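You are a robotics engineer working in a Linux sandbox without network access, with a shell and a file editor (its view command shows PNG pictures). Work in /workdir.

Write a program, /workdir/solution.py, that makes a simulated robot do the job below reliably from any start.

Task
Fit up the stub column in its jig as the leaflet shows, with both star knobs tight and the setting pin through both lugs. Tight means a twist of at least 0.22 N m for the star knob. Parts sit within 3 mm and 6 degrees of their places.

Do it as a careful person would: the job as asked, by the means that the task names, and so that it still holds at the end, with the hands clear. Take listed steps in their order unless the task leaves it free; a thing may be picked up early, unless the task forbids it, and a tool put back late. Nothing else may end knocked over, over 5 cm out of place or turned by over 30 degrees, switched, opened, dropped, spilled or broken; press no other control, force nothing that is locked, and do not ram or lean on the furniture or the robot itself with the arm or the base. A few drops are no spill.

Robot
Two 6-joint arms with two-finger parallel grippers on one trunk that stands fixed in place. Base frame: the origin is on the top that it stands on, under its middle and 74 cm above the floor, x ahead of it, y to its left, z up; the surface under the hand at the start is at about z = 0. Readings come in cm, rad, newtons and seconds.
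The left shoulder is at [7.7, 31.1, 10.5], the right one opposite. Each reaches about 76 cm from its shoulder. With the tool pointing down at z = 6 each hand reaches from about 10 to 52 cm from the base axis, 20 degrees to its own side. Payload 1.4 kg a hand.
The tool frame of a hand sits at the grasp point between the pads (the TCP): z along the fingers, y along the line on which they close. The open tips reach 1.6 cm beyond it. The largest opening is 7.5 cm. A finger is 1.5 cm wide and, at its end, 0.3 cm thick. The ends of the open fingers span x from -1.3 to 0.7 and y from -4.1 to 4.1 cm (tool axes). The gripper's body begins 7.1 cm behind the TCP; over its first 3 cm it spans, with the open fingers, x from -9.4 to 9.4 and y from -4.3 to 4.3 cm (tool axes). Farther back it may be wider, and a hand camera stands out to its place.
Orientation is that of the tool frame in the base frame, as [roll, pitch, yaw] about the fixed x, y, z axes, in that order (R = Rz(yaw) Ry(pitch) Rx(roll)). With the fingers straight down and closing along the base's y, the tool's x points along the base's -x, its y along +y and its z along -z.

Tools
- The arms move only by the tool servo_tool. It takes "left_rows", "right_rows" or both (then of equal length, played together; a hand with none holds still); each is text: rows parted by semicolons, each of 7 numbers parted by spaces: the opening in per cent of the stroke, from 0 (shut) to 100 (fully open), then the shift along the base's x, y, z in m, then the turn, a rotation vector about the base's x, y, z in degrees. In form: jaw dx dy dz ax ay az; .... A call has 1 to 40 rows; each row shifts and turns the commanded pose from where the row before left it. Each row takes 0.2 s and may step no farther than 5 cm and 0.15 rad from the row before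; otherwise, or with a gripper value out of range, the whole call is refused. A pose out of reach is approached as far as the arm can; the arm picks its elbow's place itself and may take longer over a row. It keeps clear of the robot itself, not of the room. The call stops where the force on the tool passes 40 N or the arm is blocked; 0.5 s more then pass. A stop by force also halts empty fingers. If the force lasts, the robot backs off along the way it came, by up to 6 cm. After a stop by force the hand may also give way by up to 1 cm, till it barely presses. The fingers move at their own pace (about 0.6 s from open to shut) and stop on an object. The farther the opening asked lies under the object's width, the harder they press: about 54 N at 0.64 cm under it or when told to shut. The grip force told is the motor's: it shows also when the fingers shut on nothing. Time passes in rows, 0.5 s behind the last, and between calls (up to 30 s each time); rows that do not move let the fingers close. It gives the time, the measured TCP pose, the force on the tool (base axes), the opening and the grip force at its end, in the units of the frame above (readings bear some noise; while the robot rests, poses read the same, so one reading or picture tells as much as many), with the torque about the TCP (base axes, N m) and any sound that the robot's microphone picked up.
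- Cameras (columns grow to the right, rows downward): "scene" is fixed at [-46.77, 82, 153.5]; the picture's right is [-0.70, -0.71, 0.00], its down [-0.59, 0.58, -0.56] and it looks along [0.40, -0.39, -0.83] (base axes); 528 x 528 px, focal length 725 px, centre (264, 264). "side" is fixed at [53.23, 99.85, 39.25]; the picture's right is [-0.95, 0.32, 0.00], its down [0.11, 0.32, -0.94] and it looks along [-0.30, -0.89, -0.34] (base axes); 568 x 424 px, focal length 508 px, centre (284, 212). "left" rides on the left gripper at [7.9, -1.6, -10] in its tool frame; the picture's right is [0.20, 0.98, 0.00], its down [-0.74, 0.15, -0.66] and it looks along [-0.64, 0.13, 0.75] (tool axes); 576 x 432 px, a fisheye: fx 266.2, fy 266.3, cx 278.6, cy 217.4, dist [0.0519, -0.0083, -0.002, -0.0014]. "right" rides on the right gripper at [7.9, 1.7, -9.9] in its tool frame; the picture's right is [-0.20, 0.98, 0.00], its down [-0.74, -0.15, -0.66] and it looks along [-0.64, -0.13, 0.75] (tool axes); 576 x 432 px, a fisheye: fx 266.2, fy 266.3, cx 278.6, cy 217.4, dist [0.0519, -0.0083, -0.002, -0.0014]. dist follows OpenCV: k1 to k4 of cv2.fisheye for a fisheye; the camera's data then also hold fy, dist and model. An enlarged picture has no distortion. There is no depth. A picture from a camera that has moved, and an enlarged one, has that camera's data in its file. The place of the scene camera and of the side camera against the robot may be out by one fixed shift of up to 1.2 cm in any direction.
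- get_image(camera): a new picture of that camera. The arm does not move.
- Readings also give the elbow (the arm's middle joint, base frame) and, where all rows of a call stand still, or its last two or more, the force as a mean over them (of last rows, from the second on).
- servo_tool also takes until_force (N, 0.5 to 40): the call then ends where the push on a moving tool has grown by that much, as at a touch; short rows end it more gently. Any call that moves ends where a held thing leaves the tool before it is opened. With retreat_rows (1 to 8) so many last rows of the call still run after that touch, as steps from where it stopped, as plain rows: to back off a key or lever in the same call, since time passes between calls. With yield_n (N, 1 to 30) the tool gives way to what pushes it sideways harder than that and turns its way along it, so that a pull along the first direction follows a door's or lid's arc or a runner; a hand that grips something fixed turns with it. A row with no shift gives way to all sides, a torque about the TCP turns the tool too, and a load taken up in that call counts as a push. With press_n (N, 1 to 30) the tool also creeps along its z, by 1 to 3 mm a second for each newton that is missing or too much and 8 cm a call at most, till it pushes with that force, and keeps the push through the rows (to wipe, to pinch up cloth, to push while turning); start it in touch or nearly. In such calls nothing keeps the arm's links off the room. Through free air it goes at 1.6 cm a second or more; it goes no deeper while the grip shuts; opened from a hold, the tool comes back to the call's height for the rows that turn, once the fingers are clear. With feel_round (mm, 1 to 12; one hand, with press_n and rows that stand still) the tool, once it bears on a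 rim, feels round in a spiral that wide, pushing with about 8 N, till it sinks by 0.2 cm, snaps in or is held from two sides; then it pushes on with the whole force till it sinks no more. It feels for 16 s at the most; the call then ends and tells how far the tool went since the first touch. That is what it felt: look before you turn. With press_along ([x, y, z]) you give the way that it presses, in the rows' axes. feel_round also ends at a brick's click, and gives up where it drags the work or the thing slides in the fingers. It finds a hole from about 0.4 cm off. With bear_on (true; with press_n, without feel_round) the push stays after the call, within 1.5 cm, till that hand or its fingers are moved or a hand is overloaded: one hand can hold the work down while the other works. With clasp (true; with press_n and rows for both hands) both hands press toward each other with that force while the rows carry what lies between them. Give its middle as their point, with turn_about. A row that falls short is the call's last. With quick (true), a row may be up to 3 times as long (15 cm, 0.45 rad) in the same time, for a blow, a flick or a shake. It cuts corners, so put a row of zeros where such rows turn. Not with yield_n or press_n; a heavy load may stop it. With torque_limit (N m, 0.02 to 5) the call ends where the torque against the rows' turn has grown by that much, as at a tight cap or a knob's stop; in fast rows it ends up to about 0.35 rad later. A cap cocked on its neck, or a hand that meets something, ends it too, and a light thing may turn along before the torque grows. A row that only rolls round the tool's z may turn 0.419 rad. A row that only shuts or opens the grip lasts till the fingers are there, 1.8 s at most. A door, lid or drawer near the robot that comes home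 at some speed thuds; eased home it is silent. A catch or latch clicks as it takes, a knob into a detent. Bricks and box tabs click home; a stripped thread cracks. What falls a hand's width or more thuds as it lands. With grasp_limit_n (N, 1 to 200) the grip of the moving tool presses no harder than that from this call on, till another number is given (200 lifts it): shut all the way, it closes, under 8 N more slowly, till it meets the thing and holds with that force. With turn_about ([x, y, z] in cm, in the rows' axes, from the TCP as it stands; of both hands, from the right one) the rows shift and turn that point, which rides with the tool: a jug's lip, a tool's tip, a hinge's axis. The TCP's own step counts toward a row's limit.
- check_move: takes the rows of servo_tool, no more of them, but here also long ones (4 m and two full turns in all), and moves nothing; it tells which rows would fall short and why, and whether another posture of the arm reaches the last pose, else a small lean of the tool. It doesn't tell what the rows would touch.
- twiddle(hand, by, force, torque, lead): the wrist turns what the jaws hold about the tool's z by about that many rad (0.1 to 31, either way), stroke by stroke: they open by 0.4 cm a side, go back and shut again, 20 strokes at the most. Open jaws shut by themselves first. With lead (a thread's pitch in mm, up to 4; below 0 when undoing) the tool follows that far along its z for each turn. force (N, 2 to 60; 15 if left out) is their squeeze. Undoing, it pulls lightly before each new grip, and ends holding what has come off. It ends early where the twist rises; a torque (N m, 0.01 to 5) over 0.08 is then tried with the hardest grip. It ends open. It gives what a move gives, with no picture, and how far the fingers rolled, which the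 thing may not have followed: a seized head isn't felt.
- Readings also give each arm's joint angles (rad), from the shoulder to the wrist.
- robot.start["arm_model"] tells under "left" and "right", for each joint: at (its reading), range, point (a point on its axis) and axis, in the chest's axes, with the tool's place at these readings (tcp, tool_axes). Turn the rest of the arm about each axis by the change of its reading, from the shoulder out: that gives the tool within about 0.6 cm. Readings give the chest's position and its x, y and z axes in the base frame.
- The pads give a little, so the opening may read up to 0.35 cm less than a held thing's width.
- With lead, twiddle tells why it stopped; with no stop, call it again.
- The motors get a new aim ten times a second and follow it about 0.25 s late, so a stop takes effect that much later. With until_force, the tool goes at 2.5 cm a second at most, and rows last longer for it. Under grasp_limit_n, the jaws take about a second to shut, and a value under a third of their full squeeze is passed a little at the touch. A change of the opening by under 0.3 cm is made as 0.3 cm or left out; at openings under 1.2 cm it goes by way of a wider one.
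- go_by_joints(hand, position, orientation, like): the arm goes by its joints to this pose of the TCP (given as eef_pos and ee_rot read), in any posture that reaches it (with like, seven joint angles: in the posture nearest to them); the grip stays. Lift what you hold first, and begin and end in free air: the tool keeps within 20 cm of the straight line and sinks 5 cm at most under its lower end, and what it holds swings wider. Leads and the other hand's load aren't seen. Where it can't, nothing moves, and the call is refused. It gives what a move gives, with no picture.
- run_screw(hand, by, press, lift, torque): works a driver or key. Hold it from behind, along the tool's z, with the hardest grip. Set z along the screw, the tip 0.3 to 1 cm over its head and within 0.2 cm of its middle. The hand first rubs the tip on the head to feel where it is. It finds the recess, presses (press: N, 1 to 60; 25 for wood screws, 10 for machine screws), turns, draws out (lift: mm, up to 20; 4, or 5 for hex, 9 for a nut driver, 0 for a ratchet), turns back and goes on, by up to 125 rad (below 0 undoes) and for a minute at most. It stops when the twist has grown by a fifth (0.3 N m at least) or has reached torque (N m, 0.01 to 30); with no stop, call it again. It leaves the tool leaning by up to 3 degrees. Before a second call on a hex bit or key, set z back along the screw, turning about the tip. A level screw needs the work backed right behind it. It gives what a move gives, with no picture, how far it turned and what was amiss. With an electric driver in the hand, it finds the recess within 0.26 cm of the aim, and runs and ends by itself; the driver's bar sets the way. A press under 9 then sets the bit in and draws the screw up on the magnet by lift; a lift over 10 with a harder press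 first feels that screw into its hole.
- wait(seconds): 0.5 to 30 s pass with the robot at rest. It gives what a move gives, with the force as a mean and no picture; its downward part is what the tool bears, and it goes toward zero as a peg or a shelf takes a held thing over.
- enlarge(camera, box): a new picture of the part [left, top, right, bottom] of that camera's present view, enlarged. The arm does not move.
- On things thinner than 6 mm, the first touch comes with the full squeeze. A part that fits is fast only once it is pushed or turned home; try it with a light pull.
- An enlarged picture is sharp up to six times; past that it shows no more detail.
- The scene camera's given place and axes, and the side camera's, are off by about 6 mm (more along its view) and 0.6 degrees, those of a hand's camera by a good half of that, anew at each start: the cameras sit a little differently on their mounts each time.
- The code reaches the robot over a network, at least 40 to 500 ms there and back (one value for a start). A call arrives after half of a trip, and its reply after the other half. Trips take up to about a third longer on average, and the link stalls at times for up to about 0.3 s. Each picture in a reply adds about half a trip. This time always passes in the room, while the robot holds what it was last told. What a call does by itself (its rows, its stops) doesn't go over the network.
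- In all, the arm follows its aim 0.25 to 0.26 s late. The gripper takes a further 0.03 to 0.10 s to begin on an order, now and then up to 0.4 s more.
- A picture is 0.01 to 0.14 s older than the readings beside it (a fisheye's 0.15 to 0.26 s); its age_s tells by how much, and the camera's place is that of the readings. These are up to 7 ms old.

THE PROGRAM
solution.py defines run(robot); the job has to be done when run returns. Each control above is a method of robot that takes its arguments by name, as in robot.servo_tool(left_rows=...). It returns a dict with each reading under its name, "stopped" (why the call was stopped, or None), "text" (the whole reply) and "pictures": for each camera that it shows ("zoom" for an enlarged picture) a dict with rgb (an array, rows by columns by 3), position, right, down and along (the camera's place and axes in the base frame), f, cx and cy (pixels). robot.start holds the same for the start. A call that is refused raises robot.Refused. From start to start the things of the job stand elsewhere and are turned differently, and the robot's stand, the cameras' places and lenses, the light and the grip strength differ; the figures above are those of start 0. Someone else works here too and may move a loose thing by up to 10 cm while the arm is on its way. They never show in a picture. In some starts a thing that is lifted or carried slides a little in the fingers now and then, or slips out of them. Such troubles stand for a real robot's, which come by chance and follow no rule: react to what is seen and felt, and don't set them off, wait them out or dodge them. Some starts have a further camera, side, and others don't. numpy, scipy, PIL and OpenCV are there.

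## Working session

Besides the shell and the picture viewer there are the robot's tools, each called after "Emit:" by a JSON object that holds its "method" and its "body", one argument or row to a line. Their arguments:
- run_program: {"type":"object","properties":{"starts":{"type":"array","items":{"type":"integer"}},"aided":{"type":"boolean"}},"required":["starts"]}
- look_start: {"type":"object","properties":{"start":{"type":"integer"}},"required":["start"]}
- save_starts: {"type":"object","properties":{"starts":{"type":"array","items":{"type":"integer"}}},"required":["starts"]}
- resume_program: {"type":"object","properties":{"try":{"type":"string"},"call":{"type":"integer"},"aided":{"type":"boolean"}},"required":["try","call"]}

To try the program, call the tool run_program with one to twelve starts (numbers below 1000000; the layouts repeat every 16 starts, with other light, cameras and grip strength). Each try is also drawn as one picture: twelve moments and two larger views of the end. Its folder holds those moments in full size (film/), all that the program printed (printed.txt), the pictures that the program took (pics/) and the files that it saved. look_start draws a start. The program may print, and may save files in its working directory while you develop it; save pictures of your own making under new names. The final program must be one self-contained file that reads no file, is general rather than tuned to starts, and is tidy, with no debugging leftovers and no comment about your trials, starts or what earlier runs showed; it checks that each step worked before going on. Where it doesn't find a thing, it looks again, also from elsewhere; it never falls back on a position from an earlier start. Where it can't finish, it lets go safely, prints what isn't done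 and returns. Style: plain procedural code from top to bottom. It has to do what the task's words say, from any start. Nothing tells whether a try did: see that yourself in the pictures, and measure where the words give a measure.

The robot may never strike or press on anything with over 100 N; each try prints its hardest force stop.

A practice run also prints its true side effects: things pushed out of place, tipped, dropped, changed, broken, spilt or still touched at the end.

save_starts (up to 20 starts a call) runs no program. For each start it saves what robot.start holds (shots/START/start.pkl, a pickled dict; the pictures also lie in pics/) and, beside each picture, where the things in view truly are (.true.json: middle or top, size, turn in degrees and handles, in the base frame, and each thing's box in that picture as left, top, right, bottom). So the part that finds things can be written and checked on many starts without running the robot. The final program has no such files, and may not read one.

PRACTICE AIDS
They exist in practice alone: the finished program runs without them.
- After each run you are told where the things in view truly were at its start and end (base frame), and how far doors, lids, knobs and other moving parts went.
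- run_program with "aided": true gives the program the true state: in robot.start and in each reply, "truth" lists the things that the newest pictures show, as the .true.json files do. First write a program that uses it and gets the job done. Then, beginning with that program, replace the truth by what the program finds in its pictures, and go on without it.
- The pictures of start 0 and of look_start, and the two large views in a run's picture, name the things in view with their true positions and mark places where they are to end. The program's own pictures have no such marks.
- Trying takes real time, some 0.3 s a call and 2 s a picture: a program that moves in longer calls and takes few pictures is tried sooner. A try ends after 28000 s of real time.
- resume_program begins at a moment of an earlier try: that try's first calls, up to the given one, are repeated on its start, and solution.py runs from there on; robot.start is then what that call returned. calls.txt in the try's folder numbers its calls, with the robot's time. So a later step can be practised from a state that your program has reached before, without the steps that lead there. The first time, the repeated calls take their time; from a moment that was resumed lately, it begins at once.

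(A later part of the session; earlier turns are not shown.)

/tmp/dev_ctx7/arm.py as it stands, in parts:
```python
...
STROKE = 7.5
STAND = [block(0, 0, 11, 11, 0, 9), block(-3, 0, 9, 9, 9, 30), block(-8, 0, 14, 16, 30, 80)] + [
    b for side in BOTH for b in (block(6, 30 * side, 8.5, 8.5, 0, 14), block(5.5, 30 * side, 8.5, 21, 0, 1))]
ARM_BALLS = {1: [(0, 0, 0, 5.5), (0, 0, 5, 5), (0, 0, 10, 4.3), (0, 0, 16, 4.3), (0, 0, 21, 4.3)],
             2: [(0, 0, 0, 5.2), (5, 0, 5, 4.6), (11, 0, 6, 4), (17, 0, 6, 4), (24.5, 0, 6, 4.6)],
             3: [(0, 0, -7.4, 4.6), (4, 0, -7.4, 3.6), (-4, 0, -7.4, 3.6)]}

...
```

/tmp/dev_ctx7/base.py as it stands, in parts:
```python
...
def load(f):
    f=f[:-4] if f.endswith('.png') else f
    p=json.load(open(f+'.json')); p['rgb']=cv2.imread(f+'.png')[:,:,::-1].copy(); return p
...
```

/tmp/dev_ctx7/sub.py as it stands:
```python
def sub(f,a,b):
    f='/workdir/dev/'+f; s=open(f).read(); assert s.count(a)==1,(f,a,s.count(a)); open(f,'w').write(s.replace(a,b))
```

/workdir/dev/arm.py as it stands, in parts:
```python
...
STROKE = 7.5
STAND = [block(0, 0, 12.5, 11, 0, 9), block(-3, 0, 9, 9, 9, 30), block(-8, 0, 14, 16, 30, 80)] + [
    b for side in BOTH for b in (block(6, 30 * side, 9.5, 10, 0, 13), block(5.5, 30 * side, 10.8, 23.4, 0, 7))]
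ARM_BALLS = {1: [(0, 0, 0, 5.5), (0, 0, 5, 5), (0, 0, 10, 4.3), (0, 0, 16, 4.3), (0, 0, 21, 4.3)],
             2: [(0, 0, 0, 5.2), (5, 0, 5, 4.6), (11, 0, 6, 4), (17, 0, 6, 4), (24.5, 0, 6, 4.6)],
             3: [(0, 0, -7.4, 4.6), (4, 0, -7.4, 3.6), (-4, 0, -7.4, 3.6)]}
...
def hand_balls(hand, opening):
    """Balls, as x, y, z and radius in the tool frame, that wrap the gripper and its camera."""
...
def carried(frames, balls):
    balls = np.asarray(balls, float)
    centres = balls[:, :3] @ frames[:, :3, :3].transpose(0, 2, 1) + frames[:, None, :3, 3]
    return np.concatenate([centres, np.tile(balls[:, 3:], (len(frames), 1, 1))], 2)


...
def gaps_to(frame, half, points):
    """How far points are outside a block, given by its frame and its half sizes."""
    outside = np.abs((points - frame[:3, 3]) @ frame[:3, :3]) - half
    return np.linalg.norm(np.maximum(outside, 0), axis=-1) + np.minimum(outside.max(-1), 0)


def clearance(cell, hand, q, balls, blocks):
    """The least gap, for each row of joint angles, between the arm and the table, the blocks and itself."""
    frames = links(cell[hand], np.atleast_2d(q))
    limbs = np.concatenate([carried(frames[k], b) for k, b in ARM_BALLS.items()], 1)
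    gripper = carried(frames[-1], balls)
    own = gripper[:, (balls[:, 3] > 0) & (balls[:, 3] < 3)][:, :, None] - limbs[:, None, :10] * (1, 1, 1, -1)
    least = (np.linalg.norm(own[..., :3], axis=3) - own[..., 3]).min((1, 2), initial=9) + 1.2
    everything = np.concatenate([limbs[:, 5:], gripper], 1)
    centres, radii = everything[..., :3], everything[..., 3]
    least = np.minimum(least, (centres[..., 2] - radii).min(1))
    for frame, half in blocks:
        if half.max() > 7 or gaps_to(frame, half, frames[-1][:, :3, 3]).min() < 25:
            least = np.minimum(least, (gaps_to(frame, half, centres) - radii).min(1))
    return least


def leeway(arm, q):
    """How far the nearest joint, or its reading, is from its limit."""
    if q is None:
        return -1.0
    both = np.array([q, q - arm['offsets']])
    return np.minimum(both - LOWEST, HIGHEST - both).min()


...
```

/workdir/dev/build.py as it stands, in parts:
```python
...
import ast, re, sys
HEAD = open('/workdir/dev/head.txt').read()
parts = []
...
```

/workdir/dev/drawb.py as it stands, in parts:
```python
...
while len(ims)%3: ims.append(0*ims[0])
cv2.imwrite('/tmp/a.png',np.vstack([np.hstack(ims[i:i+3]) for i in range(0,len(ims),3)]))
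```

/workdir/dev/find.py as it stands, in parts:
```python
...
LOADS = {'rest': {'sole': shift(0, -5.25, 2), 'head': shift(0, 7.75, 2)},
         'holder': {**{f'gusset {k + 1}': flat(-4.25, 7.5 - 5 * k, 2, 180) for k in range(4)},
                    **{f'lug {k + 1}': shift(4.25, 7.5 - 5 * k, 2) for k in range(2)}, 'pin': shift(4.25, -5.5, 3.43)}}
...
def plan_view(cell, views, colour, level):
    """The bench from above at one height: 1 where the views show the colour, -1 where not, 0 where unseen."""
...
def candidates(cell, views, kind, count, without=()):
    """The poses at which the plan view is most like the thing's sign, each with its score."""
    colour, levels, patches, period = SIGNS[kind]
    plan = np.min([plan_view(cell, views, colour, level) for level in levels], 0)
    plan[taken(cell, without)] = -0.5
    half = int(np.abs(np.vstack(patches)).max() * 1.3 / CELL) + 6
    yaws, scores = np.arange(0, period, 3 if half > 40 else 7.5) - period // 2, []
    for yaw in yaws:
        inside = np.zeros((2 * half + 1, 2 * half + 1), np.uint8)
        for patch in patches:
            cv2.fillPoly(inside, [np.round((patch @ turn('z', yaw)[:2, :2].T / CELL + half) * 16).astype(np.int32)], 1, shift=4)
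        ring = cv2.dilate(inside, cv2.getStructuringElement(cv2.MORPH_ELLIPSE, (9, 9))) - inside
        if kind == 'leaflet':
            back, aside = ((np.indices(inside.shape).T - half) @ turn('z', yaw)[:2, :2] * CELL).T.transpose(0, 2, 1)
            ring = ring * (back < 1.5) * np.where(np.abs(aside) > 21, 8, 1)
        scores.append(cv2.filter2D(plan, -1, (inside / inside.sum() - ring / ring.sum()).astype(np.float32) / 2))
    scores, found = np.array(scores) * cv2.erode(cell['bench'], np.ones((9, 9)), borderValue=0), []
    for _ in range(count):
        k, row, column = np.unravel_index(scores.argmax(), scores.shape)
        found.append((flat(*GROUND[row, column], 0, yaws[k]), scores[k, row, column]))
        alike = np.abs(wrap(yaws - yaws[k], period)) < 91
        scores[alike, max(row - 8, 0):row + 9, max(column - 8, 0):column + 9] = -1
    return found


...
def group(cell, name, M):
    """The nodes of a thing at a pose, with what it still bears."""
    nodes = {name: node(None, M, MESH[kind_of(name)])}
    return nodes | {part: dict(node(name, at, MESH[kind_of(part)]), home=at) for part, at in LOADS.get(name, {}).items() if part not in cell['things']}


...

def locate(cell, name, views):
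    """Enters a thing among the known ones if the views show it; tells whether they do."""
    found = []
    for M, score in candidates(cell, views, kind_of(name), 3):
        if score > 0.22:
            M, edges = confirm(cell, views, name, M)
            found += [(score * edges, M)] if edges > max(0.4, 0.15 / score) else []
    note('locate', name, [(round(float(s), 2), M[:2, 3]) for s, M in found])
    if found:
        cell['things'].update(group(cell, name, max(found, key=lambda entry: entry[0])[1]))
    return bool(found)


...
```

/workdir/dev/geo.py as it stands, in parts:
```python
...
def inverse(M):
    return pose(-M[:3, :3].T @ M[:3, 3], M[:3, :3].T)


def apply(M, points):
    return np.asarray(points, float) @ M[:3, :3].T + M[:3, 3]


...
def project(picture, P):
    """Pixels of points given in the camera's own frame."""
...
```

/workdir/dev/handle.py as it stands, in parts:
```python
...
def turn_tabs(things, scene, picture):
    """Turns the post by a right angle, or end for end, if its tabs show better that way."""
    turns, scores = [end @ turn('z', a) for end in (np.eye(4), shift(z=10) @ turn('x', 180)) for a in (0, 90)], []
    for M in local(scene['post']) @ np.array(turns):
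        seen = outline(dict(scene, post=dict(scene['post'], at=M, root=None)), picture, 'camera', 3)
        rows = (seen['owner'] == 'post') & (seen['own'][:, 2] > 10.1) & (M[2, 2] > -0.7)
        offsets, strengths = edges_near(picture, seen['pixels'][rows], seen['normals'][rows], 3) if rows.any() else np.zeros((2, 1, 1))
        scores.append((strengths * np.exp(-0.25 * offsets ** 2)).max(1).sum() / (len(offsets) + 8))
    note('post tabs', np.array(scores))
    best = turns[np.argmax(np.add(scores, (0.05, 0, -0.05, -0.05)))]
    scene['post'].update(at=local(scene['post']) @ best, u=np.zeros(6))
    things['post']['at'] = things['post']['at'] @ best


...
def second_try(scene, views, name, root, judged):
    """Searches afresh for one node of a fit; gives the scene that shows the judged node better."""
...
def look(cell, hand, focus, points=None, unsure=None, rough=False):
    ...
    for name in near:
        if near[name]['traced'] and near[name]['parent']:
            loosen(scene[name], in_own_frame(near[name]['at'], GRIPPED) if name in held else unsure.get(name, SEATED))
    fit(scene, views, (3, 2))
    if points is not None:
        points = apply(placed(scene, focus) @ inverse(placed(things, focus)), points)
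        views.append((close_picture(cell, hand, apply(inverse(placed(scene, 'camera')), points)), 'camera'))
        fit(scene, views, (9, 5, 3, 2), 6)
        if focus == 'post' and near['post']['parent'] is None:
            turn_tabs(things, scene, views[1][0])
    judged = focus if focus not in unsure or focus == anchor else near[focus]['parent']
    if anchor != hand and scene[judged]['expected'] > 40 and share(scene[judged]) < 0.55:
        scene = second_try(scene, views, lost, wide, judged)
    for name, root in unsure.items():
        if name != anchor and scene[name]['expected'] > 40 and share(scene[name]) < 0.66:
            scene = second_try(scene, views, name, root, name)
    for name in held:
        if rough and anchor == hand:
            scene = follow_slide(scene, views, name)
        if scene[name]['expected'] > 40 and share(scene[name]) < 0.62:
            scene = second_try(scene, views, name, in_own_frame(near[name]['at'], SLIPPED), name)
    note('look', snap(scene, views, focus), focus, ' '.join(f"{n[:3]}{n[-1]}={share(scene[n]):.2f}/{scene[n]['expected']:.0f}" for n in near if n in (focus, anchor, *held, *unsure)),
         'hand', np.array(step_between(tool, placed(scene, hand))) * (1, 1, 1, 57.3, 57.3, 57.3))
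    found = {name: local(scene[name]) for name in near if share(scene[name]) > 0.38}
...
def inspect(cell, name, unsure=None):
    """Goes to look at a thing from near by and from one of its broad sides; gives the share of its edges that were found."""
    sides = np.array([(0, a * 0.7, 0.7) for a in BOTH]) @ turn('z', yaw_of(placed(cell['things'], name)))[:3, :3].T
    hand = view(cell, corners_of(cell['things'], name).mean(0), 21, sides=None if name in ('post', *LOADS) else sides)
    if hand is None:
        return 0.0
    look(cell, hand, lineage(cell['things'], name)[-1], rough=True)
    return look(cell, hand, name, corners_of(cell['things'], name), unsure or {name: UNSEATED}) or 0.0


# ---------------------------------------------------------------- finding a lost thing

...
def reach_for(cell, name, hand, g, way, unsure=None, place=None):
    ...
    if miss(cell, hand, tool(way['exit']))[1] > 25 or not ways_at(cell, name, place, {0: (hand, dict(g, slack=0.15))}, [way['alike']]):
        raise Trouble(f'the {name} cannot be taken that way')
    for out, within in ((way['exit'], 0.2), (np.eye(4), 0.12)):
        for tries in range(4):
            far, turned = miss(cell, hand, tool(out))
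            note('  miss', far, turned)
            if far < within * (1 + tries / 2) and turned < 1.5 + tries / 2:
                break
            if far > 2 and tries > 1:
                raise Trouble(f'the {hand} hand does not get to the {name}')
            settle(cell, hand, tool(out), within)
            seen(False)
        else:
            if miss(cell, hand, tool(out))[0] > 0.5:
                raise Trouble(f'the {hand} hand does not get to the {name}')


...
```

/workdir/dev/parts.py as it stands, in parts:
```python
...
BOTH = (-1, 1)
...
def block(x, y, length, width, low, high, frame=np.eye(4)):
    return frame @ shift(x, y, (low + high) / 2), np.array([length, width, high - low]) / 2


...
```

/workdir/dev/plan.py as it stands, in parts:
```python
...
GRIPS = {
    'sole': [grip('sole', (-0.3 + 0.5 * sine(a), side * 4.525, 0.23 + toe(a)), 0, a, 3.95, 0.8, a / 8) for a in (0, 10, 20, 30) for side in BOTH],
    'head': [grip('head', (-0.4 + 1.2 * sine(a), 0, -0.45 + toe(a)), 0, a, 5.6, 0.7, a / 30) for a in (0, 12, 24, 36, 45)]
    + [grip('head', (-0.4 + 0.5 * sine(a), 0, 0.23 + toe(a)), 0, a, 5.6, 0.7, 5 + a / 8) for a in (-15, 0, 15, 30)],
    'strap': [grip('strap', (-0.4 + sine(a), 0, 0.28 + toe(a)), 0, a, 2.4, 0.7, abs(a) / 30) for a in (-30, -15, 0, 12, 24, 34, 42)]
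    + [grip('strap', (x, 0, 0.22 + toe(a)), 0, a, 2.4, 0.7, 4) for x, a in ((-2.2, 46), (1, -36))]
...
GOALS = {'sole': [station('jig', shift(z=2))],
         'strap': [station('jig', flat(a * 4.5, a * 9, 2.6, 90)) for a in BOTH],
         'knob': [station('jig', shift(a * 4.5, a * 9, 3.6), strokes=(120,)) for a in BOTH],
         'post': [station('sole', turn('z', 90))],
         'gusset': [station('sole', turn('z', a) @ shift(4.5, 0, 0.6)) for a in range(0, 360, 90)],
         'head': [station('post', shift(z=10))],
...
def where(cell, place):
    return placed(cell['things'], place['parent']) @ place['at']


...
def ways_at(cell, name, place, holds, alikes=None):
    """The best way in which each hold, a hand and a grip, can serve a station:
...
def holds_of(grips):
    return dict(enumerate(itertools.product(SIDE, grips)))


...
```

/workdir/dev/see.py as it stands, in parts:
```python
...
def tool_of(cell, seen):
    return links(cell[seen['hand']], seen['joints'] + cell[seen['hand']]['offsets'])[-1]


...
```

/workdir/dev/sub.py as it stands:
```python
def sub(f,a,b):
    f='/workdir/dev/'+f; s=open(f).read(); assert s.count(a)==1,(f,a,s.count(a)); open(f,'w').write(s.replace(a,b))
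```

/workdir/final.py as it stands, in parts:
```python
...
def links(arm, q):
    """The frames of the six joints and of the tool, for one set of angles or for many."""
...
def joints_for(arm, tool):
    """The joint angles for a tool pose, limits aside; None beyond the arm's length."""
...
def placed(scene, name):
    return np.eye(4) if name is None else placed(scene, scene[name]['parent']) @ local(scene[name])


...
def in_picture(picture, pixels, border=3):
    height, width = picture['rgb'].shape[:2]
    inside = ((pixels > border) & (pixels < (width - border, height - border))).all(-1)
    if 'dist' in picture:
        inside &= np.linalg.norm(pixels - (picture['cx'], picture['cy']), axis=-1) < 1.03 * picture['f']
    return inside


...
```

View /workdir/runs/038_start230/film.png

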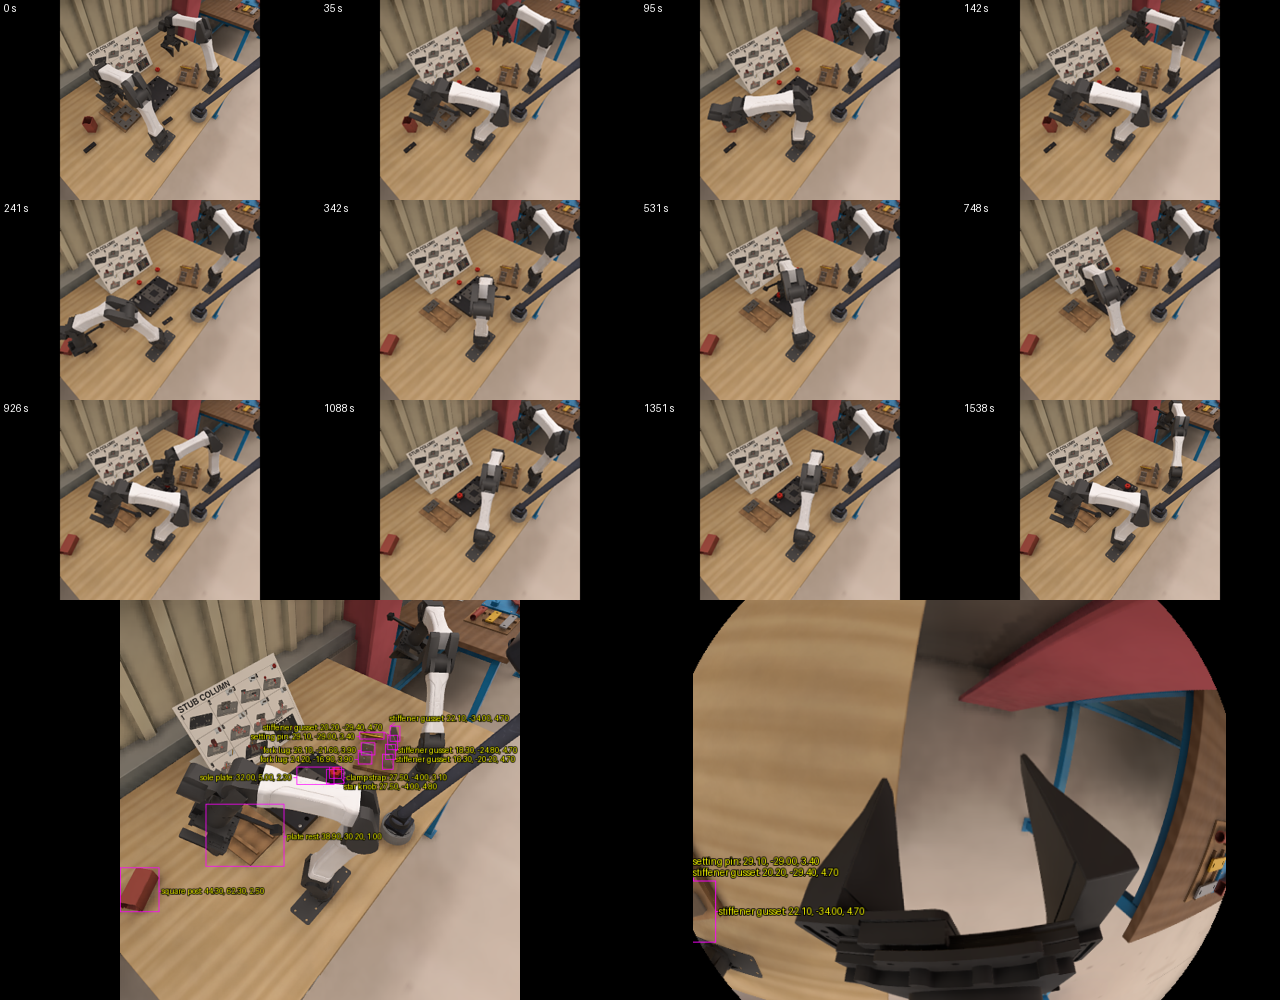

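```bash
cd /workdir; cat dev/see.py; cat > /tmp/bench.py <<'E'
import sys,pickle,glob; sys.path.insert(0,'/workdir/dev')
from handle import *
ims=[]
for d in sorted(glob.glob('/workdir/runs/03[68]_*'))[-14:]:
    f=glob.glob(d+'/cell_survey.pkl') or glob.glob(d+'/cell_fail.pkl')
    c=pickle.load(open(f[0],'rb'))
    w=plan_view(c,c['views'],'wood',0)
    im=np.dstack([c['bench']*90,(w+1)*120,(w+1)*120]).astype(np.uint8)
    cv2.putText(im,d[-3:],(5,20),0,.6,(255,255,255)); ims.append(cv2.resize(im,None,fx=.75,fy=.75))
    r,k=np.nonzero(c['bench']); print(d[-3:],GROUND[r,k].min(0).round(),GROUND[r,k].max(0).round(),end='; ')
cv2.imwrite('/tmp/a.png',np.vstack([np.hstack(ims[:7]),np.hstack(ims[7:])]))
E
python /tmp/bench.py
```

```text
from arm import *

# ---------------------------------------------------------------- looking

def new_cell(robot):
    cell = {'robot': robot, 'now': robot.start, 'things': {}, 'views': [], 'done': {}, 'failures': [],
            'unseen': [block(55, 0, 90, 200, 0, 11), block(70, 0, 40, 200, 0, 30)]}
    for hand in SIDE:
        lens = robot.start['pictures'][hand]
        cell[hand] = {'foot': DRAWN[hand]['foot'], 'pads': DRAWN[hand]['pads'] + (-0.2, 0, 0.22), 'offsets': np.zeros(6),
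                      'first joints': joints_read(cell, hand), 'drift': np.eye(4), 'jaw': STROKE, 'lens': lens,
                      'mount': inverse(tool_read(robot.start, hand)) @ camera_pose(lens),
                      'mount doubt': doubt(0.4, 0.4, 0.6, 0.3, 0.3, 0.3)}
        cell['things'][hand] = node(None, tool_now(cell, hand))
    return cell


def wide_picture(cell, hand):
    come_to_rest(cell, hand)
    return cell['robot'].get_image(camera=hand)['pictures'][hand]


def close_picture(cell, hand, points):
    """An enlarged picture round points that are given in the camera's frame."""
    lens = cell[hand]['lens']
    size = np.array(lens['rgb'].shape[1::-1])
    pixels = project(lens, points)
    low = np.clip(pixels.min(0) - 8, (60, 0), size - (120, 60))
    high = np.clip(pixels.max(0) + 8, low + 50, size - (60, 0))
    return cell['robot'].enlarge(camera=hand, box=[int(v) for v in (*low, *high)])['pictures']['zoom']


def share(n):
    """The part of a node's edges that the last fit found."""
    return n['matched'] / max(n['expected'], 10)


def calibrate_mount(cell, hand):
    """Finds the camera's true place on the gripper from the fingers' outline."""
    arm, opening = cell[hand], cell['now'][hand + '_grip_width']
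    tips = [(0, side * (opening / 2 + 1.2), z) for side in BOTH for z in (2, -2)]
    picture = close_picture(cell, hand, apply(inverse(arm['mount']), tips))
    scene = {'camera': node(None, arm['mount'], root=arm['mount doubt']), 'fingers': node(None, np.eye(4), fingers_mesh(opening))}
    search(scene, 'camera', picture, 'camera')
    fit(scene, [(picture, 'camera')], (8, 5, 3, 2))
    note('mount', hand, share(scene['fingers']), apply(inverse(placed(scene, 'camera')), (0, 0, 0)))
    if share(scene['fingers']) > 0.3:
        arm['mount'] = placed(scene, 'camera')
        arm['mount doubt'] = np.linalg.cholesky(scene['camera']['covariance'] + doubt(0.02, 0.02, 0.04, 0.02, 0.02, 0.02) ** 2)


def viewpoint(cell, hand, target, distance, roll=None, sides=None):
    """The cost and the joint angles of a pose from which the hand's camera sees a point from about that far,
    from above or from one of these sides."""
    rng, now = np.random.default_rng(int(cell['now']['time'])), joints_now(cell, hand)
    choices = []
    for _ in range(1200):
        slant = abs(rng.normal(0, 30)) if sides is None else rng.uniform(0, 70)
        far, aside = distance * rng.uniform(0.8, 1.25), rng.uniform((-32, -18), (-6, 18))
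        eye = pose(target) @ turn('zxz', (rng.uniform(0, 360), 180 - slant, rng.uniform(0, 360))) @ shift(z=-far)
        q = joints_for(cell[hand], eye @ turn('xy', aside) @ inverse(cell[hand]['mount']))
        if leeway(cell[hand], q) > 0.12 and q[2] > 0.5:
            cost = slant / 25 if sides is None else 4 * np.arccos((-sides @ eye[:3, 2]).max())
            cost += max(aside[0] + 18, 0) / 12 + 4 * abs(np.log(far / distance)) + (0.25 * np.abs(q - now).sum() if roll is None else abs(q[5] - roll))
            choices.append((cost, q))
    balls, blocks = load_balls(cell, hand), obstacles(cell)
    for cost, q in sorted(choices, key=lambda choice: choice[0]):
        if clearance(cell, hand, q, balls, blocks)[0] > 3:
            return cost, q
    return np.inf, None


def view(cell, target, distance, hands=SIDE, roll=None, sides=None):
    """Has the handier arm look at a point and keeps the picture; tells which hand that is, if any could."""
    _, q, hand = min(((*viewpoint(cell, hand, target, distance, roll, sides), hand) for hand in hands), key=lambda choice: choice[0])
    if q is None:
        return None
    try:
        park(cell, other(hand))
        travel(cell, hand, q)
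        if cell[hand]['jaw'] < STROKE and not any(thing['parent'] == hand for thing in cell['things'].values()):
            open_to(cell, hand, STROKE)
    except Trouble:
        return None
    cell['views'].append({'hand': hand, 'picture': wide_picture(cell, hand), 'joints': joints_read(cell, hand),
                          'opening': cell['now'][hand + '_grip_width']})
    return hand


def tool_of(cell, seen):
    return links(cell[seen['hand']], seen['joints'] + cell[seen['hand']]['offsets'])[-1]


def park(cell, hand):
    goal = np.array([SIDE[hand] * 0.5, -0.35, 1.75, 1.2, 0, 0])
    if np.abs(joints_now(cell, hand) - goal).max() > 0.2:
        travel(cell, hand, goal)
210 [ -4. -45.] [78. 95.]; 211 [ -4. -45.] [78. 95.]; 215 [ -4. -68.] [79. 75.]; 219 [ -4. -47.] [78. 95.]; 220 [ -4. -75.] [78. 65.]; 222 [ -4. -55.] [79. 85.]; 225 [ -4. -73.] [79. 71.]; 228 [ -4. -65.] [74. 76.]; 230 [ -4. -67.] [78. 75.]; 231 [ -4. -66.] [79. 79.]; 234 [ -4. -68.] [80. 75.]; 235 [ -4. -45.] [81. 95.]; 236 [ -4. -75.] [78. 65.]; 237 [ -4. -75.] [100.  93.]; 
```

View /tmp/a.png

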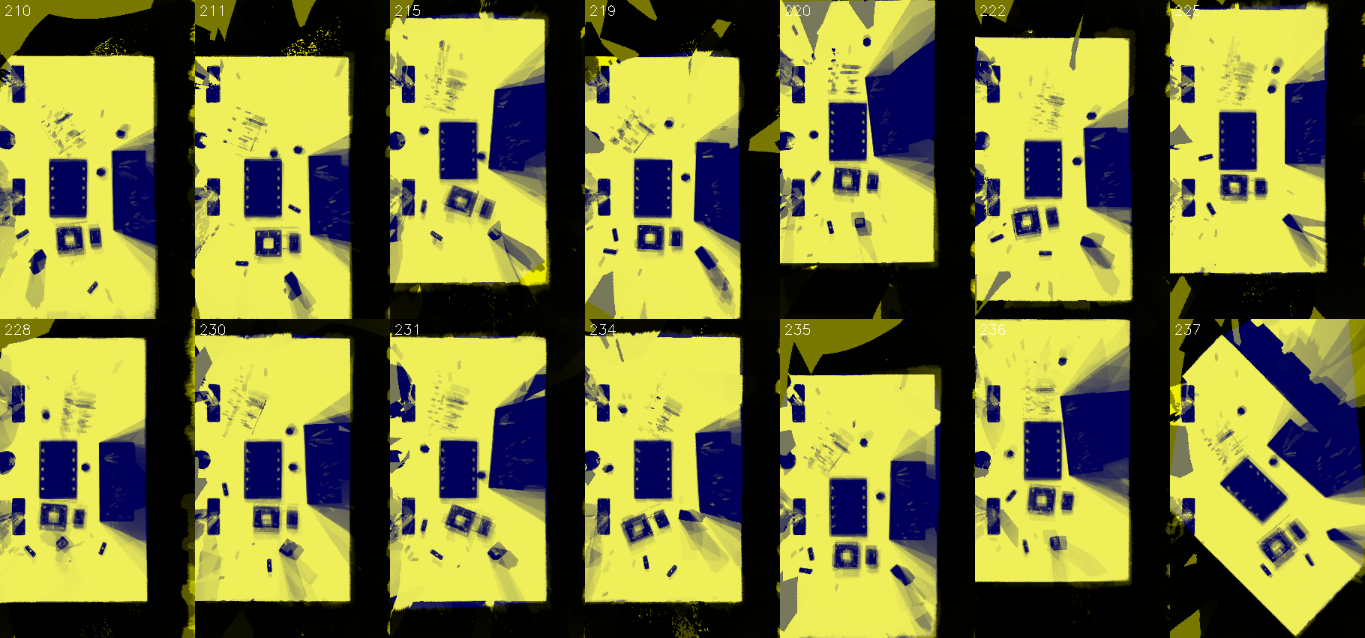

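```bash
cd /workdir/dev; python - <<'E'
from sub import sub
s=open('find.py').read()
a=s.index('def locate(')
tail=s[a:]; open('find.py','w').write(s[:a].rstrip('\n')+'\n')
tail=tail.replace('''    """Enters a thing among the known ones if the views show it; tells whether they do."""''','''    """Enters a thing among the known ones if the views show it, and a close look at a small one bears that out;
    tells whether they do."""''')
tail=tail.replace('''    if found:
        cell['things'].update(group(cell, name, max(found, key=lambda entry: entry[0])[1]))
    return bool(found)
''','''    for _, M in sorted(found, key=lambda entry: -entry[0]):
        cell['things'].update(group(cell, name, M))
        if name == 'leaflet':
            del cell['unseen'][1:]
        if name in ('leaflet', *LOADS) or inspect(cell, name) > 0.4:
            return True
        del cell['things'][name]
    return False
''')
h=open('handle.py').read()
mark='# ---------------------------------------------------------------- finding a lost thing'
h=h.replace(mark,'# ---------------------------------------------------------------- the first look round\n\n'+tail.rstrip('\n')+'\n\n\n'+mark)
open('handle.py','w').write(h)
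sub('handle.py',".mean(0), 21, sides=None",".mean(0), 28 if cell['unseen'] else 21, sides=None")
sub('find.py',"cv2.erode(cell['bench'], np.ones((9, 9)), borderValue=0)","cv2.erode(cell['bench'], np.ones((15, 15)), borderValue=0)")
E
cat why.py; cat > /tmp/k8.py <<'E'
import sys,pickle; sys.path.insert(0,'/workdir/dev')
from handle import *
np.set_printoptions(precision=2,suppress=True,linewidth=200)
c=pickle.load(open('/workdir/runs/038_start235/cell_fail.pkl','rb'))
for h in SIDE: print(h,np.degrees(c[h]['offsets']),c[h]['foot'])
H=holds_of(GRIPS['gusset'])
def show(name,place):
    w=ways_at(c,name,place,H); return ' '.join(f"{H[k][0][0]}{k%len(GRIPS['gusset'])}:{H[k][1]['lean']}({v['cost']:.1f})" for k,v in w.items())
for k in range(4): n=f'gusset {k+1}'; print(n,placed(c['things'],n)[:2,3],show(n,c['things'][n]))
for g in GOALS['gusset']: print(where(c,g)[:2,3],show('gusset 1',g))
E
python /tmp/k8.py; ./G 038_start225 400 170 | grep -n -B6 -A4 "^STOP" | head -80
```

```text
from t4 import *
import arm
def why(cell,name,place,hands=SIDE):
    kind=kind_of(name); blocks=obstacles(cell,without=[name])
    for hand in hands:
        for g in GRIPS[kind]:
            rows=[]
            for alike,out in itertools.product(ALIKE[kind],g['exits']):
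                M=where(cell,place)@alike; tools=[M@g['tool'],lifted(kind,place,M)@g['tool'],M@g['tool']@out]
                q=[joints_for(cell[hand],t) for t in tools]
                if any(a is None for a in q): rows.append((-9,'far')); continue
                q=np.array(q); qq=np.vstack([q,q-cell[hand]['offsets']]); r=np.minimum(qq-LOWEST,HIGHEST-qq).min(0)
                b=hand_balls(hand,g['opening'])
                if r.min()<0.03: rows.append((r.min()-1,f'J{r.argmin()+1} {r.min():.2f}')); continue
                gap,berth=(clearance(cell,hand,q,b[m],blocks).min() for m in (b[:,3]==0,b[:,3]>0))
                rows.append((min(gap,berth-.45,r.min()*5),f'J{r.argmin()+1} {r.min():.2f} gap {gap:.2f} berth {berth:.2f} yaw {yaw_of(alike):.0f}'))
            best=max(rows)
            if best[0]>-1.5: print('  ',hand,g['lean'],round(yaw_of(g['tool']@DOWN)),best[1])
if __name__=='__main__':
    for arg in sys.argv[1:]:
        i,kind=arg.split(':'); cell=layout(int(i)); play(cell,kind); name=[n for n in cell['things'] if kind_of(n)==kind]
        
        for n in name:
            if min([w['cost'] for w in ways_at(cell,n,cell['things'][n],dict(enumerate(itertools.product(SIDE,GRIPS[kind])))).values()]+[99])>5: print(arg,'start',n); why(cell,n,cell['things'][n])
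        for k,goal in enumerate(GOALS[kind]):
            if min(choose(cell,n,goal).get('cost',np.inf) for n in name)>9: print(arg,' goal',k); why(cell,name[0],goal)
left [ 0.02 -0.79  0.27  7.57  1.6  -1.62] [ 9.23 29.4   9.64]
right [ 0.04  0.48  0.13 -0.27 -1.03  0.74] [  5.92 -29.69  10.65]
gusset 1 [14.02 -1.98] l3:-24(2.4) l4:-12(1.8) l5:0(1.8) l9:-10(3.2) l10:0(1.9) l11:7(2.6) l12:11(2.8) r0:38(3.3) r1:45(2.5) r4:-12(2.2) r5:0(1.3) r6:12(1.7) r7:24(2.2)
gusset 2 [16.97 -6.02] l3:-24(2.4) l4:-12(1.8) l5:0(1.7) l6:12(2.8) l9:-10(2.9) l10:0(1.8) l11:7(2.6) l12:11(2.8) r0:38(1.1) r1:45(1.1) r2:54(1.7) r4:-12(2.1) r5:0(1.2) r6:12(1.2) r7:24(1.4)
gusset 3 [ 19.91 -10.07] l3:-24(2.2) l4:-12(1.8) l5:0(1.9) l10:0(2.5) l11:7(3.1) l12:11(3.2) r0:38(2.8) r4:-12(1.9) r5:0(1.1) r6:12(1.2) r7:24(1.4)
gusset 4 [ 22.85 -14.11] l3:-24(2.3) l4:-12(2.5) l12:11(4.8) r4:-12(1.9) r5:0(1.1) r6:12(1.1) r7:24(1.4)
[36.69 25.03] l9:-10(3.2) l10:0(2.2) l11:7(3.8)
[32.22 29.56] l0:38(4.9) l8:-20(2.8) l9:-10(2.5) l10:0(2.6) l11:7(4.8)
[27.69 25.1 ] 
[32.15 20.56] l8:-20(3.2) l9:-10(2.6) l10:0(2.6) l11:7(4.8) r0:38(2.6) r1:45(1.1) r2:54(1.5)
```

```bash
cd /workdir/dev; cat > /tmp/k9.py <<'E'
import sys,pickle; sys.path.insert(0,'/workdir/dev')
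from handle import *
c=pickle.load(open('/workdir/runs/038_start235/cell_survey.pkl','rb'))
ims=[]
for s in c['views']:
    E=inverse(tool_of(c,s)@c[s['hand']]['mount'])
    P=apply(E,np.array([[8,30,0.]])); px=project(s['picture'],P)
    if P[0,2]>0 and in_picture(s['picture'],px)[0] and px[0,1]<330:
        im=cv2.resize(s['picture']['rgb'][...,::-1],None,fx=3,fy=3,interpolation=cv2.INTER_CUBIC)
        for foot,col in ((np.array([6,30,0.]),(0,255,0)),(c['left']['foot']-(0,0,10.5),(0,0,255))):
            R=foot+np.array([(-3.6,-10,0),(3.6,-10,0),(3.6,10,0),(-3.6,10,0)]); R=np.vstack([np.linspace(a,b,8) for a,b in zip(R,np.roll(R,-1,0))])
            cv2.polylines(im,[(project(s['picture'],apply(E,R))*3).astype(np.int32)],True,col,1)
        x,y=(px[0]*3).astype(int); im=np.pad(im,((230,230),(230,230),(0,0))); ims.append(im[y:y+460,x:x+460])
print(len(ims)); cv2.imwrite('/tmp/a.png',np.hstack(ims[:3]))
E
python /tmp/k9.py; ./G 038_start225 4000 170 | grep -B5 -A3 "^STOP" | head -70
```

```text
7
  stand 0.98
IN PLACE strap 1 0.82 [-0.02  0.02  0.    0.    0.    0.36]
DONE strap 1 t 373.8
PICK strap 1 right lean 0 cost 3.13 t 373.8
  gripped [-0.03 -0.02 -0.01 -0.2  -0.1  -0.29]
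STOP right stopped in row 3 (right hand): the held thing left the tool; the commanded pose is now the measured one [1.2, -0.2, -0.6] [15.74, -5.32, 3.92]
TROUBLE something is in the way of the right hand stopped in row 3 (right hand): the held thing left the tool; the commanded pose is now the measured one ht_elbow: [9.11,
right joints allow a turn about the tool's z of: [0.873, -3.316]
chest position: [0.01, 0.01, 10.51]
--
  stroke 180 0.33 3.28 [-0.02, -0.21, 0.07] None
  stroke 180 0.25 3.28 [0.01, -0.21, 0.14] None
  stroke 180 0.17 3.28 [-0.07, -0.09, 0.02] None
  stroke 180 0.09 3.28 [-0.12, -0.26, 0.07] None
  stroke 180 0.01 3.28 [-0.09, -0.52, 0.08] None
STOP left stopped in row 20 (left hand): the torque grew by the amount asked; the commanded pose is now the measured one [-0.1, 1.5, -0.4] [36.23, 6.7, 6.01]
  stroke 132.31 0.03 3.28 [-0.1, 0.07, -0.07] stopped in row 20 (left hand): the torque grew by the amount asked; the commanded pose is now the measured one
  torque 0.21 97.76
  torque 0.29 95.49
--
  stroke 180 0.36 3.28 [-0.09, 0.04, 0.04] None
  stroke 180 0.29 3.28 [0.12, -0.23, 0.1] None
  stroke 180 0.2 3.28 [0.31, -0.64, 0.06] None
  stroke 180 0.13 3.28 [0.29, -0.23, 0.06] None
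  stroke 180 0.07 3.28 [0.11, -0.14, 0.07] None
STOP right stopped in row 21 (right hand): the torque grew by the amount asked; the commanded pose is now the measured one [-0.6, 1.4, 0.6] [27.96, -9.61, 5.71]
  stroke 180 -0.01 3.28 [-0.4, 0.0, -0.07] stopped in row 21 (right hand): the torque grew by the amount asked; the commanded pose is now the measured one
  torque 0.2 -140.03
  torque 0.34 -141.86
--
AGAIN post post 0.52 0.57 106.29 151.52
PICK post left lean 30 cost 2.36 t 1493.3
post tabs [0.72 0.31 0.   0.  ]
post tabs [0.11 0.18 0.   0.  ]
AGAIN post post 0.39 0.58 -9.47 119.12
STOP left stopped in row 12 (left hand): the force on the tool passed its limit at 40 N (the readings are from after the stop); the commanded pose is now the measured one
TROUBLE something is in the way of the left hand stopped in row 12 (left hand): the force on the tool passed its limit at 40 N (the readings are from after the stop); the
chest position: [0.01, 0.01, 10.51]
chest axes: [[1.0, 0.0, 0.0], [0.0, 1.0, 0.0], [0.0, 0.0, 1.0]]
stops so far: 1, the hardest at 40 N
stopped in row 12 (left hand): the force on the tool passed its limit at 40 N (the readings are from after the stop); the commanded pose is now the measured one
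STOP left stopped in row 5 (left hand): the force on the tool passed its limit at 40 N (the readings are from after the stop); the commanded pose is now the measured one 
STOP left stopped in row 16 (left hand): the force on the tool passed its limit at 40 N (the readings are from after the stop); the commanded pose is now the measured one
  spot [59.6 41.   1.2] 3.21
  spot [59.6 49.   1.2] 0.53
  spot [66.8 44.2  1.2] 0.51
```

View /tmp/a.png

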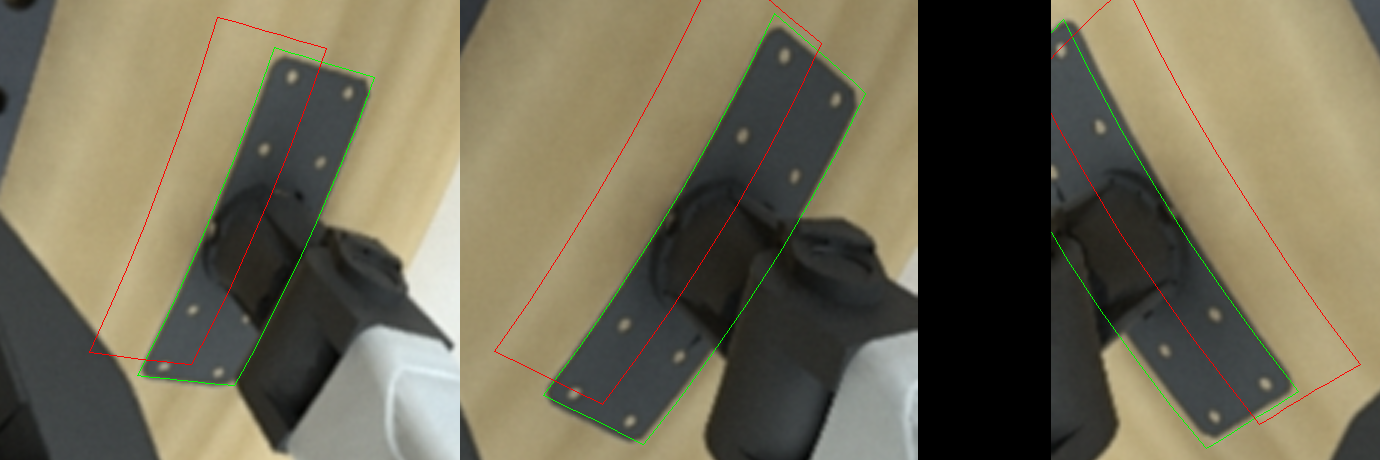

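```bash
cd /workdir/dev; cat > /tmp/keep6.py <<'E'
import sys,re,pickle; sys.path.insert(0,'/workdir/dev')
from handle import *
from scipy.optimize import minimize
Q,L,o,ev,frames=pickle.load(open('/tmp/keepd.pkl','rb'))
np.set_printoptions(precision=2,suppress=True,linewidth=200)
c=pickle.load(open('/workdir/runs/036_start215/cell_survey.pkl','rb')); a=c['left']; print(np.degrees(a['offsets']),a['foot'])
balls=hand_balls('left',3.75); A=DRAWN['left']
for mode in ('read','true'):
    q=Q if mode=='read' else np.array([joints_for(dict(A,pads=a['pads']),T) for T in links(a,Q+a['offsets'])[-1]])
    frames=links(A,q); limbs=np.concatenate([carried(frames[k], b) for k, b in ARM_BALLS.items()], 1); gripper=carried(frames[-1],balls)
    own = gripper[:, (balls[:, 3] > 0) & (balls[:, 3] < 3)][:, :, None] - limbs[:, None, :10] * (1, 1, 1, -1)
    o=(np.linalg.norm(own[..., :3], axis=3) - own[..., 3]).min((1, 2))+2
    E=np.concatenate([limbs[:, 5:], gripper], 1).astype(np.float32)
    def box(cx,cy,hx,hy,lo,hi):
        out=np.abs(E[...,:3]-np.float32([cx,cy,(lo+hi)/2]))-np.float32([hx,hy,(hi-lo)/2])
        return (np.linalg.norm(np.maximum(out,0),axis=-1)+np.minimum(out.max(-1),0)-E[...,3]).min(1)
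    def gaps(p): return np.array([o-p[0], box(6,30,p[1],p[2],-20,p[3]), box(6,30,p[4],p[5],-20,p[6]), box(0,0,p[7],p[8],-20,p[9]), box(-3,0,p[10],p[11],0,40)])
    def loss(p):
        g=gaps(p).min(0); e=np.where(L==1,np.maximum(g,0),np.maximum(-g,0)); return np.sum(np.sqrt(e*e+.09)-.3)
    p=np.array([1.2,5,5.3,12.5,4.5,11.5,7,6,4,7,3,3])
    r=minimize(loss,p,method='Powell',options=dict(maxfev=2500,xtol=.03,ftol=1e-3)); print(mode,r.fun,r.x)
E
python /tmp/keep6.py
```

```text
[ 0.02 -0.14 -0.86  3.15  0.69 -3.07] [ 6.98 29.67  9.9 ]
read 75.94009065234397 [ 1.22  5.34  5.33 12.26  3.85 11.6   7.14  6.36  3.5   6.24  2.91  2.68]
true 101.32954022308309 [ 1.45  5.35  5.49 12.12  4.91 10.77  7.2   7.47  3.35  5.92  3.88  2.27]
```

```bash
cd /workdir; n=$(grep -n "PICK post" runs/038_start225/log.txt | head -1 | cut -d: -f1); tail -n +$((n-9)) runs/038_start225/log.txt | grep -v "^  File\|^    [a-z~]\|^chest" | cut -c1-160 | head -52; grep "^STOP.*force" runs/038_start225/log.txt | grep -o "measured one.*"
```

```text
  torque 0.53 -149.24
== checkpoint knob 2 call 760 time 1472.8
   swings [ 0.07 -0.13  0.1 ]
look 111 post post=0.65/195 hand [ 0.   -0.    0.05 -0.25  0.02  0.01]
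   moved post [-0.03  0.03  0.    0.    0.   -0.77]
post tabs [0.07 0.47 0.   0.  ]
AGAIN post post 0.52 0.57 106.29 151.52
look 112 post post=0.57/913 hand [-0.   -0.   -0.01 -0.05 -0.16  0.  ]
   moved post [-0.   -0.02  0.    0.    0.   -0.03]
PICK post left lean 30 cost 2.36 t 1493.3
post tabs [0.72 0.31 0.   0.  ]
look 113 post post=0.62/739 hand [-0.05 -0.   -0.04 -0.69  0.08  0.01]
   moved post [ 0.38 -0.37  0.    0.    0.    0.27]
  miss 1.77 1.24
post tabs [0.11 0.18 0.   0.  ]
AGAIN post post 0.39 0.58 -9.47 119.12
look 114 post post=0.58/645 hand [-0.   -0.    0.03  0.07  0.03 -0.  ]
   moved post [ 0.32  0.37  0.    0.    0.   -0.02]
  miss 4.13 90.04
STOP left stopped in row 12 (left hand): the force on the tool passed its limit at 40 N (the readings are from after the stop); the commanded pose is now the me
TROUBLE something is in the way of the left hand stopped in row 12 (left hand): the force on the tool passed its limit at 40 N (the readings are from after the 
stops so far: 1, the hardest at 40 N
stopped in row 12 (left hand): the force on the tool passed its limit at 40 N (the readings are from after the stop); the commanded pose is now the measured one
== checkpoint trouble 2 call 784 time 1512.5
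STOP left stopped in row 5 (left hand): the force on the tool passed its limit at 40 N (the readings are from after the stop); the commanded pose is now the mea
STOP left stopped in row 16 (left hand): the force on the tool passed its limit at 40 N (the readings are from after the stop); the commanded pose is now the me
  spot [59.6 41.   1.2] 3.21
  spot [59.6 49.   1.2] 0.53
  spot [66.8 44.2  1.2] 0.51
RECOGNISE 115 post 0 [59.6 41.   1.2] [0.62, 0.56, 0.57, 0.52] 0.62 398.0 [[ 0.04 -0.03  1.  ]
 [59.17 42.09 -0.16]]
   swings [ 0.05 -0.03  0.08]
RECOGNISE 116 post 1 [59.4  41.91  5.13] [0.66, 0.66, 0.66, 0.65, 0.66, 0.66, 0.66, 0.66] 0.66 802.0 [[ 0.   -0.    1.  ]
 [59.5  41.79 -0.22]]
PICK post left lean 45 cost 2.62 t 1549.5
post tabs [0.64 0.2  0.   0.  ]
look 117 post post=0.65/667 hand [-0.01 -0.01  0.1  -0.37 -0.04 -0.01]
   moved post [-0.16  0.    0.    0.    0.    0.3 ]
  miss 2.77 0.78
   swings [-0.02 -0.09  0.01]
post tabs [0.53 0.21 0.   0.  ]
look 118 post post=0.61/678 hand [-0.01  0.   -0.03  0.19  0.    0.01]
   moved post [-0.01  0.03  0.    0.    0.   -0.12]
  miss 0.13 0.13
  miss 6.6 0.13
post tabs [0.68 0.19 0.   0.  ]
look 119 post post=0.63/567 hand [ 0.   -0.05  0.01 -0.39  0.11 -0.02]
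   moved post [-0.15 -0.13  0.    0.    0.    0.4 ]
  miss 0.24 0.44
post tabs [0.66 0.18 0.   0.  ]
look 120 post post=0.64/566 hand [-0.   -0.   -0.01  0.06  0.02  0.01]
   moved post [-0.02  0.01  0.    0.    0.   -0.1 ]
measured one [2.2, 0.1, -3.9] [61.35, 40.62, 11.74]
measured one [3.5, 0.5, -1.3] [60.33, 40.26, 11.48]
measured one [11.4, -0.4, 3.5] [58.95, 39.98, 12.97]
```

```bash
cd /workdir/dev; python - <<'E'
from sub import sub
s=open('arm.py').read()
a=s.index('STAND = ['); b=s.index('ARM_BALLS = ')
s=s[:a]+'''STAND = [block(0, 0, 11, 11, 0, 9), block(-3, 0, 9, 9, 9, 30), block(-8, 0, 14, 16, 30, 80)] + [
    b for side in BOTH for b in (block(6, 30 * side, 8, 8, 0, 13), block(6, 30 * side, 7.5, 20.5, 0, 1))]
SHUNNED = [block(0, 0, 12.5, 7, 0, 6.2)] + [
    b for side in BOTH for b in (block(6, 30 * side, 10.2, 10.2, 0, 12.2), block(6, 30 * side, 8.4, 23.4, 0, 7.1))]
'''+s[b:]
a=s.index('def clearance('); b=s.index('def leeway(')
s=s[:a]+'''def least_gap(frames, balls, blocks):
    """The least gap, for each posture, from the arm's outer links and these balls on its tool to the blocks and the bench."""
    everything = np.concatenate([carried(frames[k], ARM_BALLS[k]) for k in (2, 3)] + [carried(frames[-1], balls)], 1)
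    centres, radii = everything[..., :3], everything[..., 3]
    near = [(frame, half) for frame, half in blocks if half.max() > 12 or gaps_to(frame, half, frames[-1][:, :3, 3]).min() < 28]
    return [(gaps - radii).min(1) for gaps in [centres[..., 2]] + [gaps_to(frame, half, centres) for frame, half in near]]


def clearance(cell, hand, q, balls, blocks):
    """The least gap, for each row of joint angles, from the arm to the bench and the blocks,
    and to the limits that the robot keeps, by its readings, round its own body."""
    true, read = links(cell[hand], np.atleast_2d(q)), links(DRAWN[hand], np.atleast_2d(q) - cell[hand]['offsets'])
    limbs = np.concatenate([carried(read[k], ARM_BALLS[k]) for k in (1, 2)], 1)
    own = carried(read[-1], balls[(balls[:, 3] > 0) & (balls[:, 3] < 3)])[:, :, None] - limbs[:, None] * (1, 1, 1, -1)
    own = (np.linalg.norm(own[..., :3], axis=3) - own[..., 3]).min((1, 2), initial=9) + 1.2
    return np.min([own] + least_gap(true, balls, blocks) + least_gap(read, balls, SHUNNED)[1:], 0)


'''+s[b:]
s=s.replace('''def least_gap(frames, balls, blocks):
    """The least gap, for each posture, from the arm's outer links and these balls on its tool to the blocks and the bench."""''','''def gaps_round(frames, balls, blocks):
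    """The gaps, for each posture, from the arm's outer links and these balls on its tool to the bench and to each near block."""''').replace('least_gap(','gaps_round(')
s=s.replace("if half.max() > 12 or gaps_to(frame, half, frames[-1][:, :3, 3]).min() < 28]","if half.max() > 7 or gaps_to(frame, half, frames[-1][:, :3, 3]).min() < 25]")
open('arm.py','w').write(s)
sub('handle.py',"""        if focus == 'post' and near['post']['parent'] is None:
            turn_tabs(things, scene, views[1][0])
""","")
sub('handle.py',"""        scene = second_try(scene, views, lost, wide, judged)
""","""        scene = second_try(scene, views, lost, wide, judged)
    if points is not None and focus == anchor == 'post':
        turn_tabs(things, scene, views[1][0])
""")
sub('handle.py',"np.add(scores, (0.05, 0, -0.05, -0.05))","np.add(scores, (0.15, 0, -0.05, -0.05))")
sub('handle.py',"            if far > 2 and tries > 1:\n","            if far > 2 and tries > 1 or turned > 25:\n")
E
python /tmp/k8.py; grep -h "post tabs" ../runs/03[68]*/log.txt | awk '{gsub(/[\[\]]/,""); d=$3-$4; if (d<0.25 && d>-0.25) print}' | head -20
```

```text
left [ 0.02 -0.79  0.27  7.57  1.6  -1.62] [ 9.23 29.4   9.64]
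right [ 0.04  0.48  0.13 -0.27 -1.03  0.74] [  5.92 -29.69  10.65]
gusset 1 [14.02 -1.98] l3:-24(2.4) l4:-12(1.8) l5:0(1.8) l9:-10(3.2) l10:0(1.9) l11:7(2.6) l12:11(2.8) r0:38(3.3) r1:45(2.5) r4:-12(2.2) r5:0(1.3) r6:12(1.7) r7:24(2.2)
gusset 2 [16.97 -6.02] l3:-24(2.4) l4:-12(1.8) l5:0(1.7) l6:12(2.8) l9:-10(2.8) l10:0(1.8) l11:7(2.6) l12:11(2.8) r0:38(1.1) r1:45(1.1) r2:54(1.5) r4:-12(2.1) r5:0(1.2) r6:12(1.2) r7:24(1.4)
gusset 3 [ 19.91 -10.07] l3:-24(2.2) l4:-12(1.8) l5:0(1.9) l10:0(2.5) l11:7(3.1) l12:11(3.2) r0:38(3.0) r4:-12(1.9) r5:0(1.1) r6:12(1.2) r7:24(1.4)
gusset 4 [ 22.85 -14.11] l3:-24(2.3) l4:-12(2.5) l12:11(4.8) r4:-12(1.9) r5:0(1.1) r6:12(1.1) r7:24(1.4)
[36.69 25.03] l9:-10(3.2) l10:0(2.2) l11:7(3.8)
[32.22 29.56] l0:38(4.9) l8:-20(2.8) l9:-10(2.5) l10:0(2.6) l11:7(4.8)
[27.69 25.1 ] l0:38(3.5) l1:45(3.3) l2:54(5.1)
[32.15 20.56] l8:-20(3.2) l9:-10(2.6) l10:0(2.6) l11:7(4.8) r0:38(2.6) r1:45(1.1) r2:54(1.5)
post tabs 0.44 0.26 0.   0.  
post tabs 0.29 0.2  0.   0.  
post tabs 0.26 0.07 0.   0.  
post tabs 0.49 0.31 0.   0.  
post tabs 0.11 0.18 0.   0.  
post tabs 0.03 0.16 0.   0.  
post tabs 0.18 0.41 0.   0.  
post tabs 0.45 0.29 0.   0.  
post tabs 0.41 0.16 0.   0.  
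```

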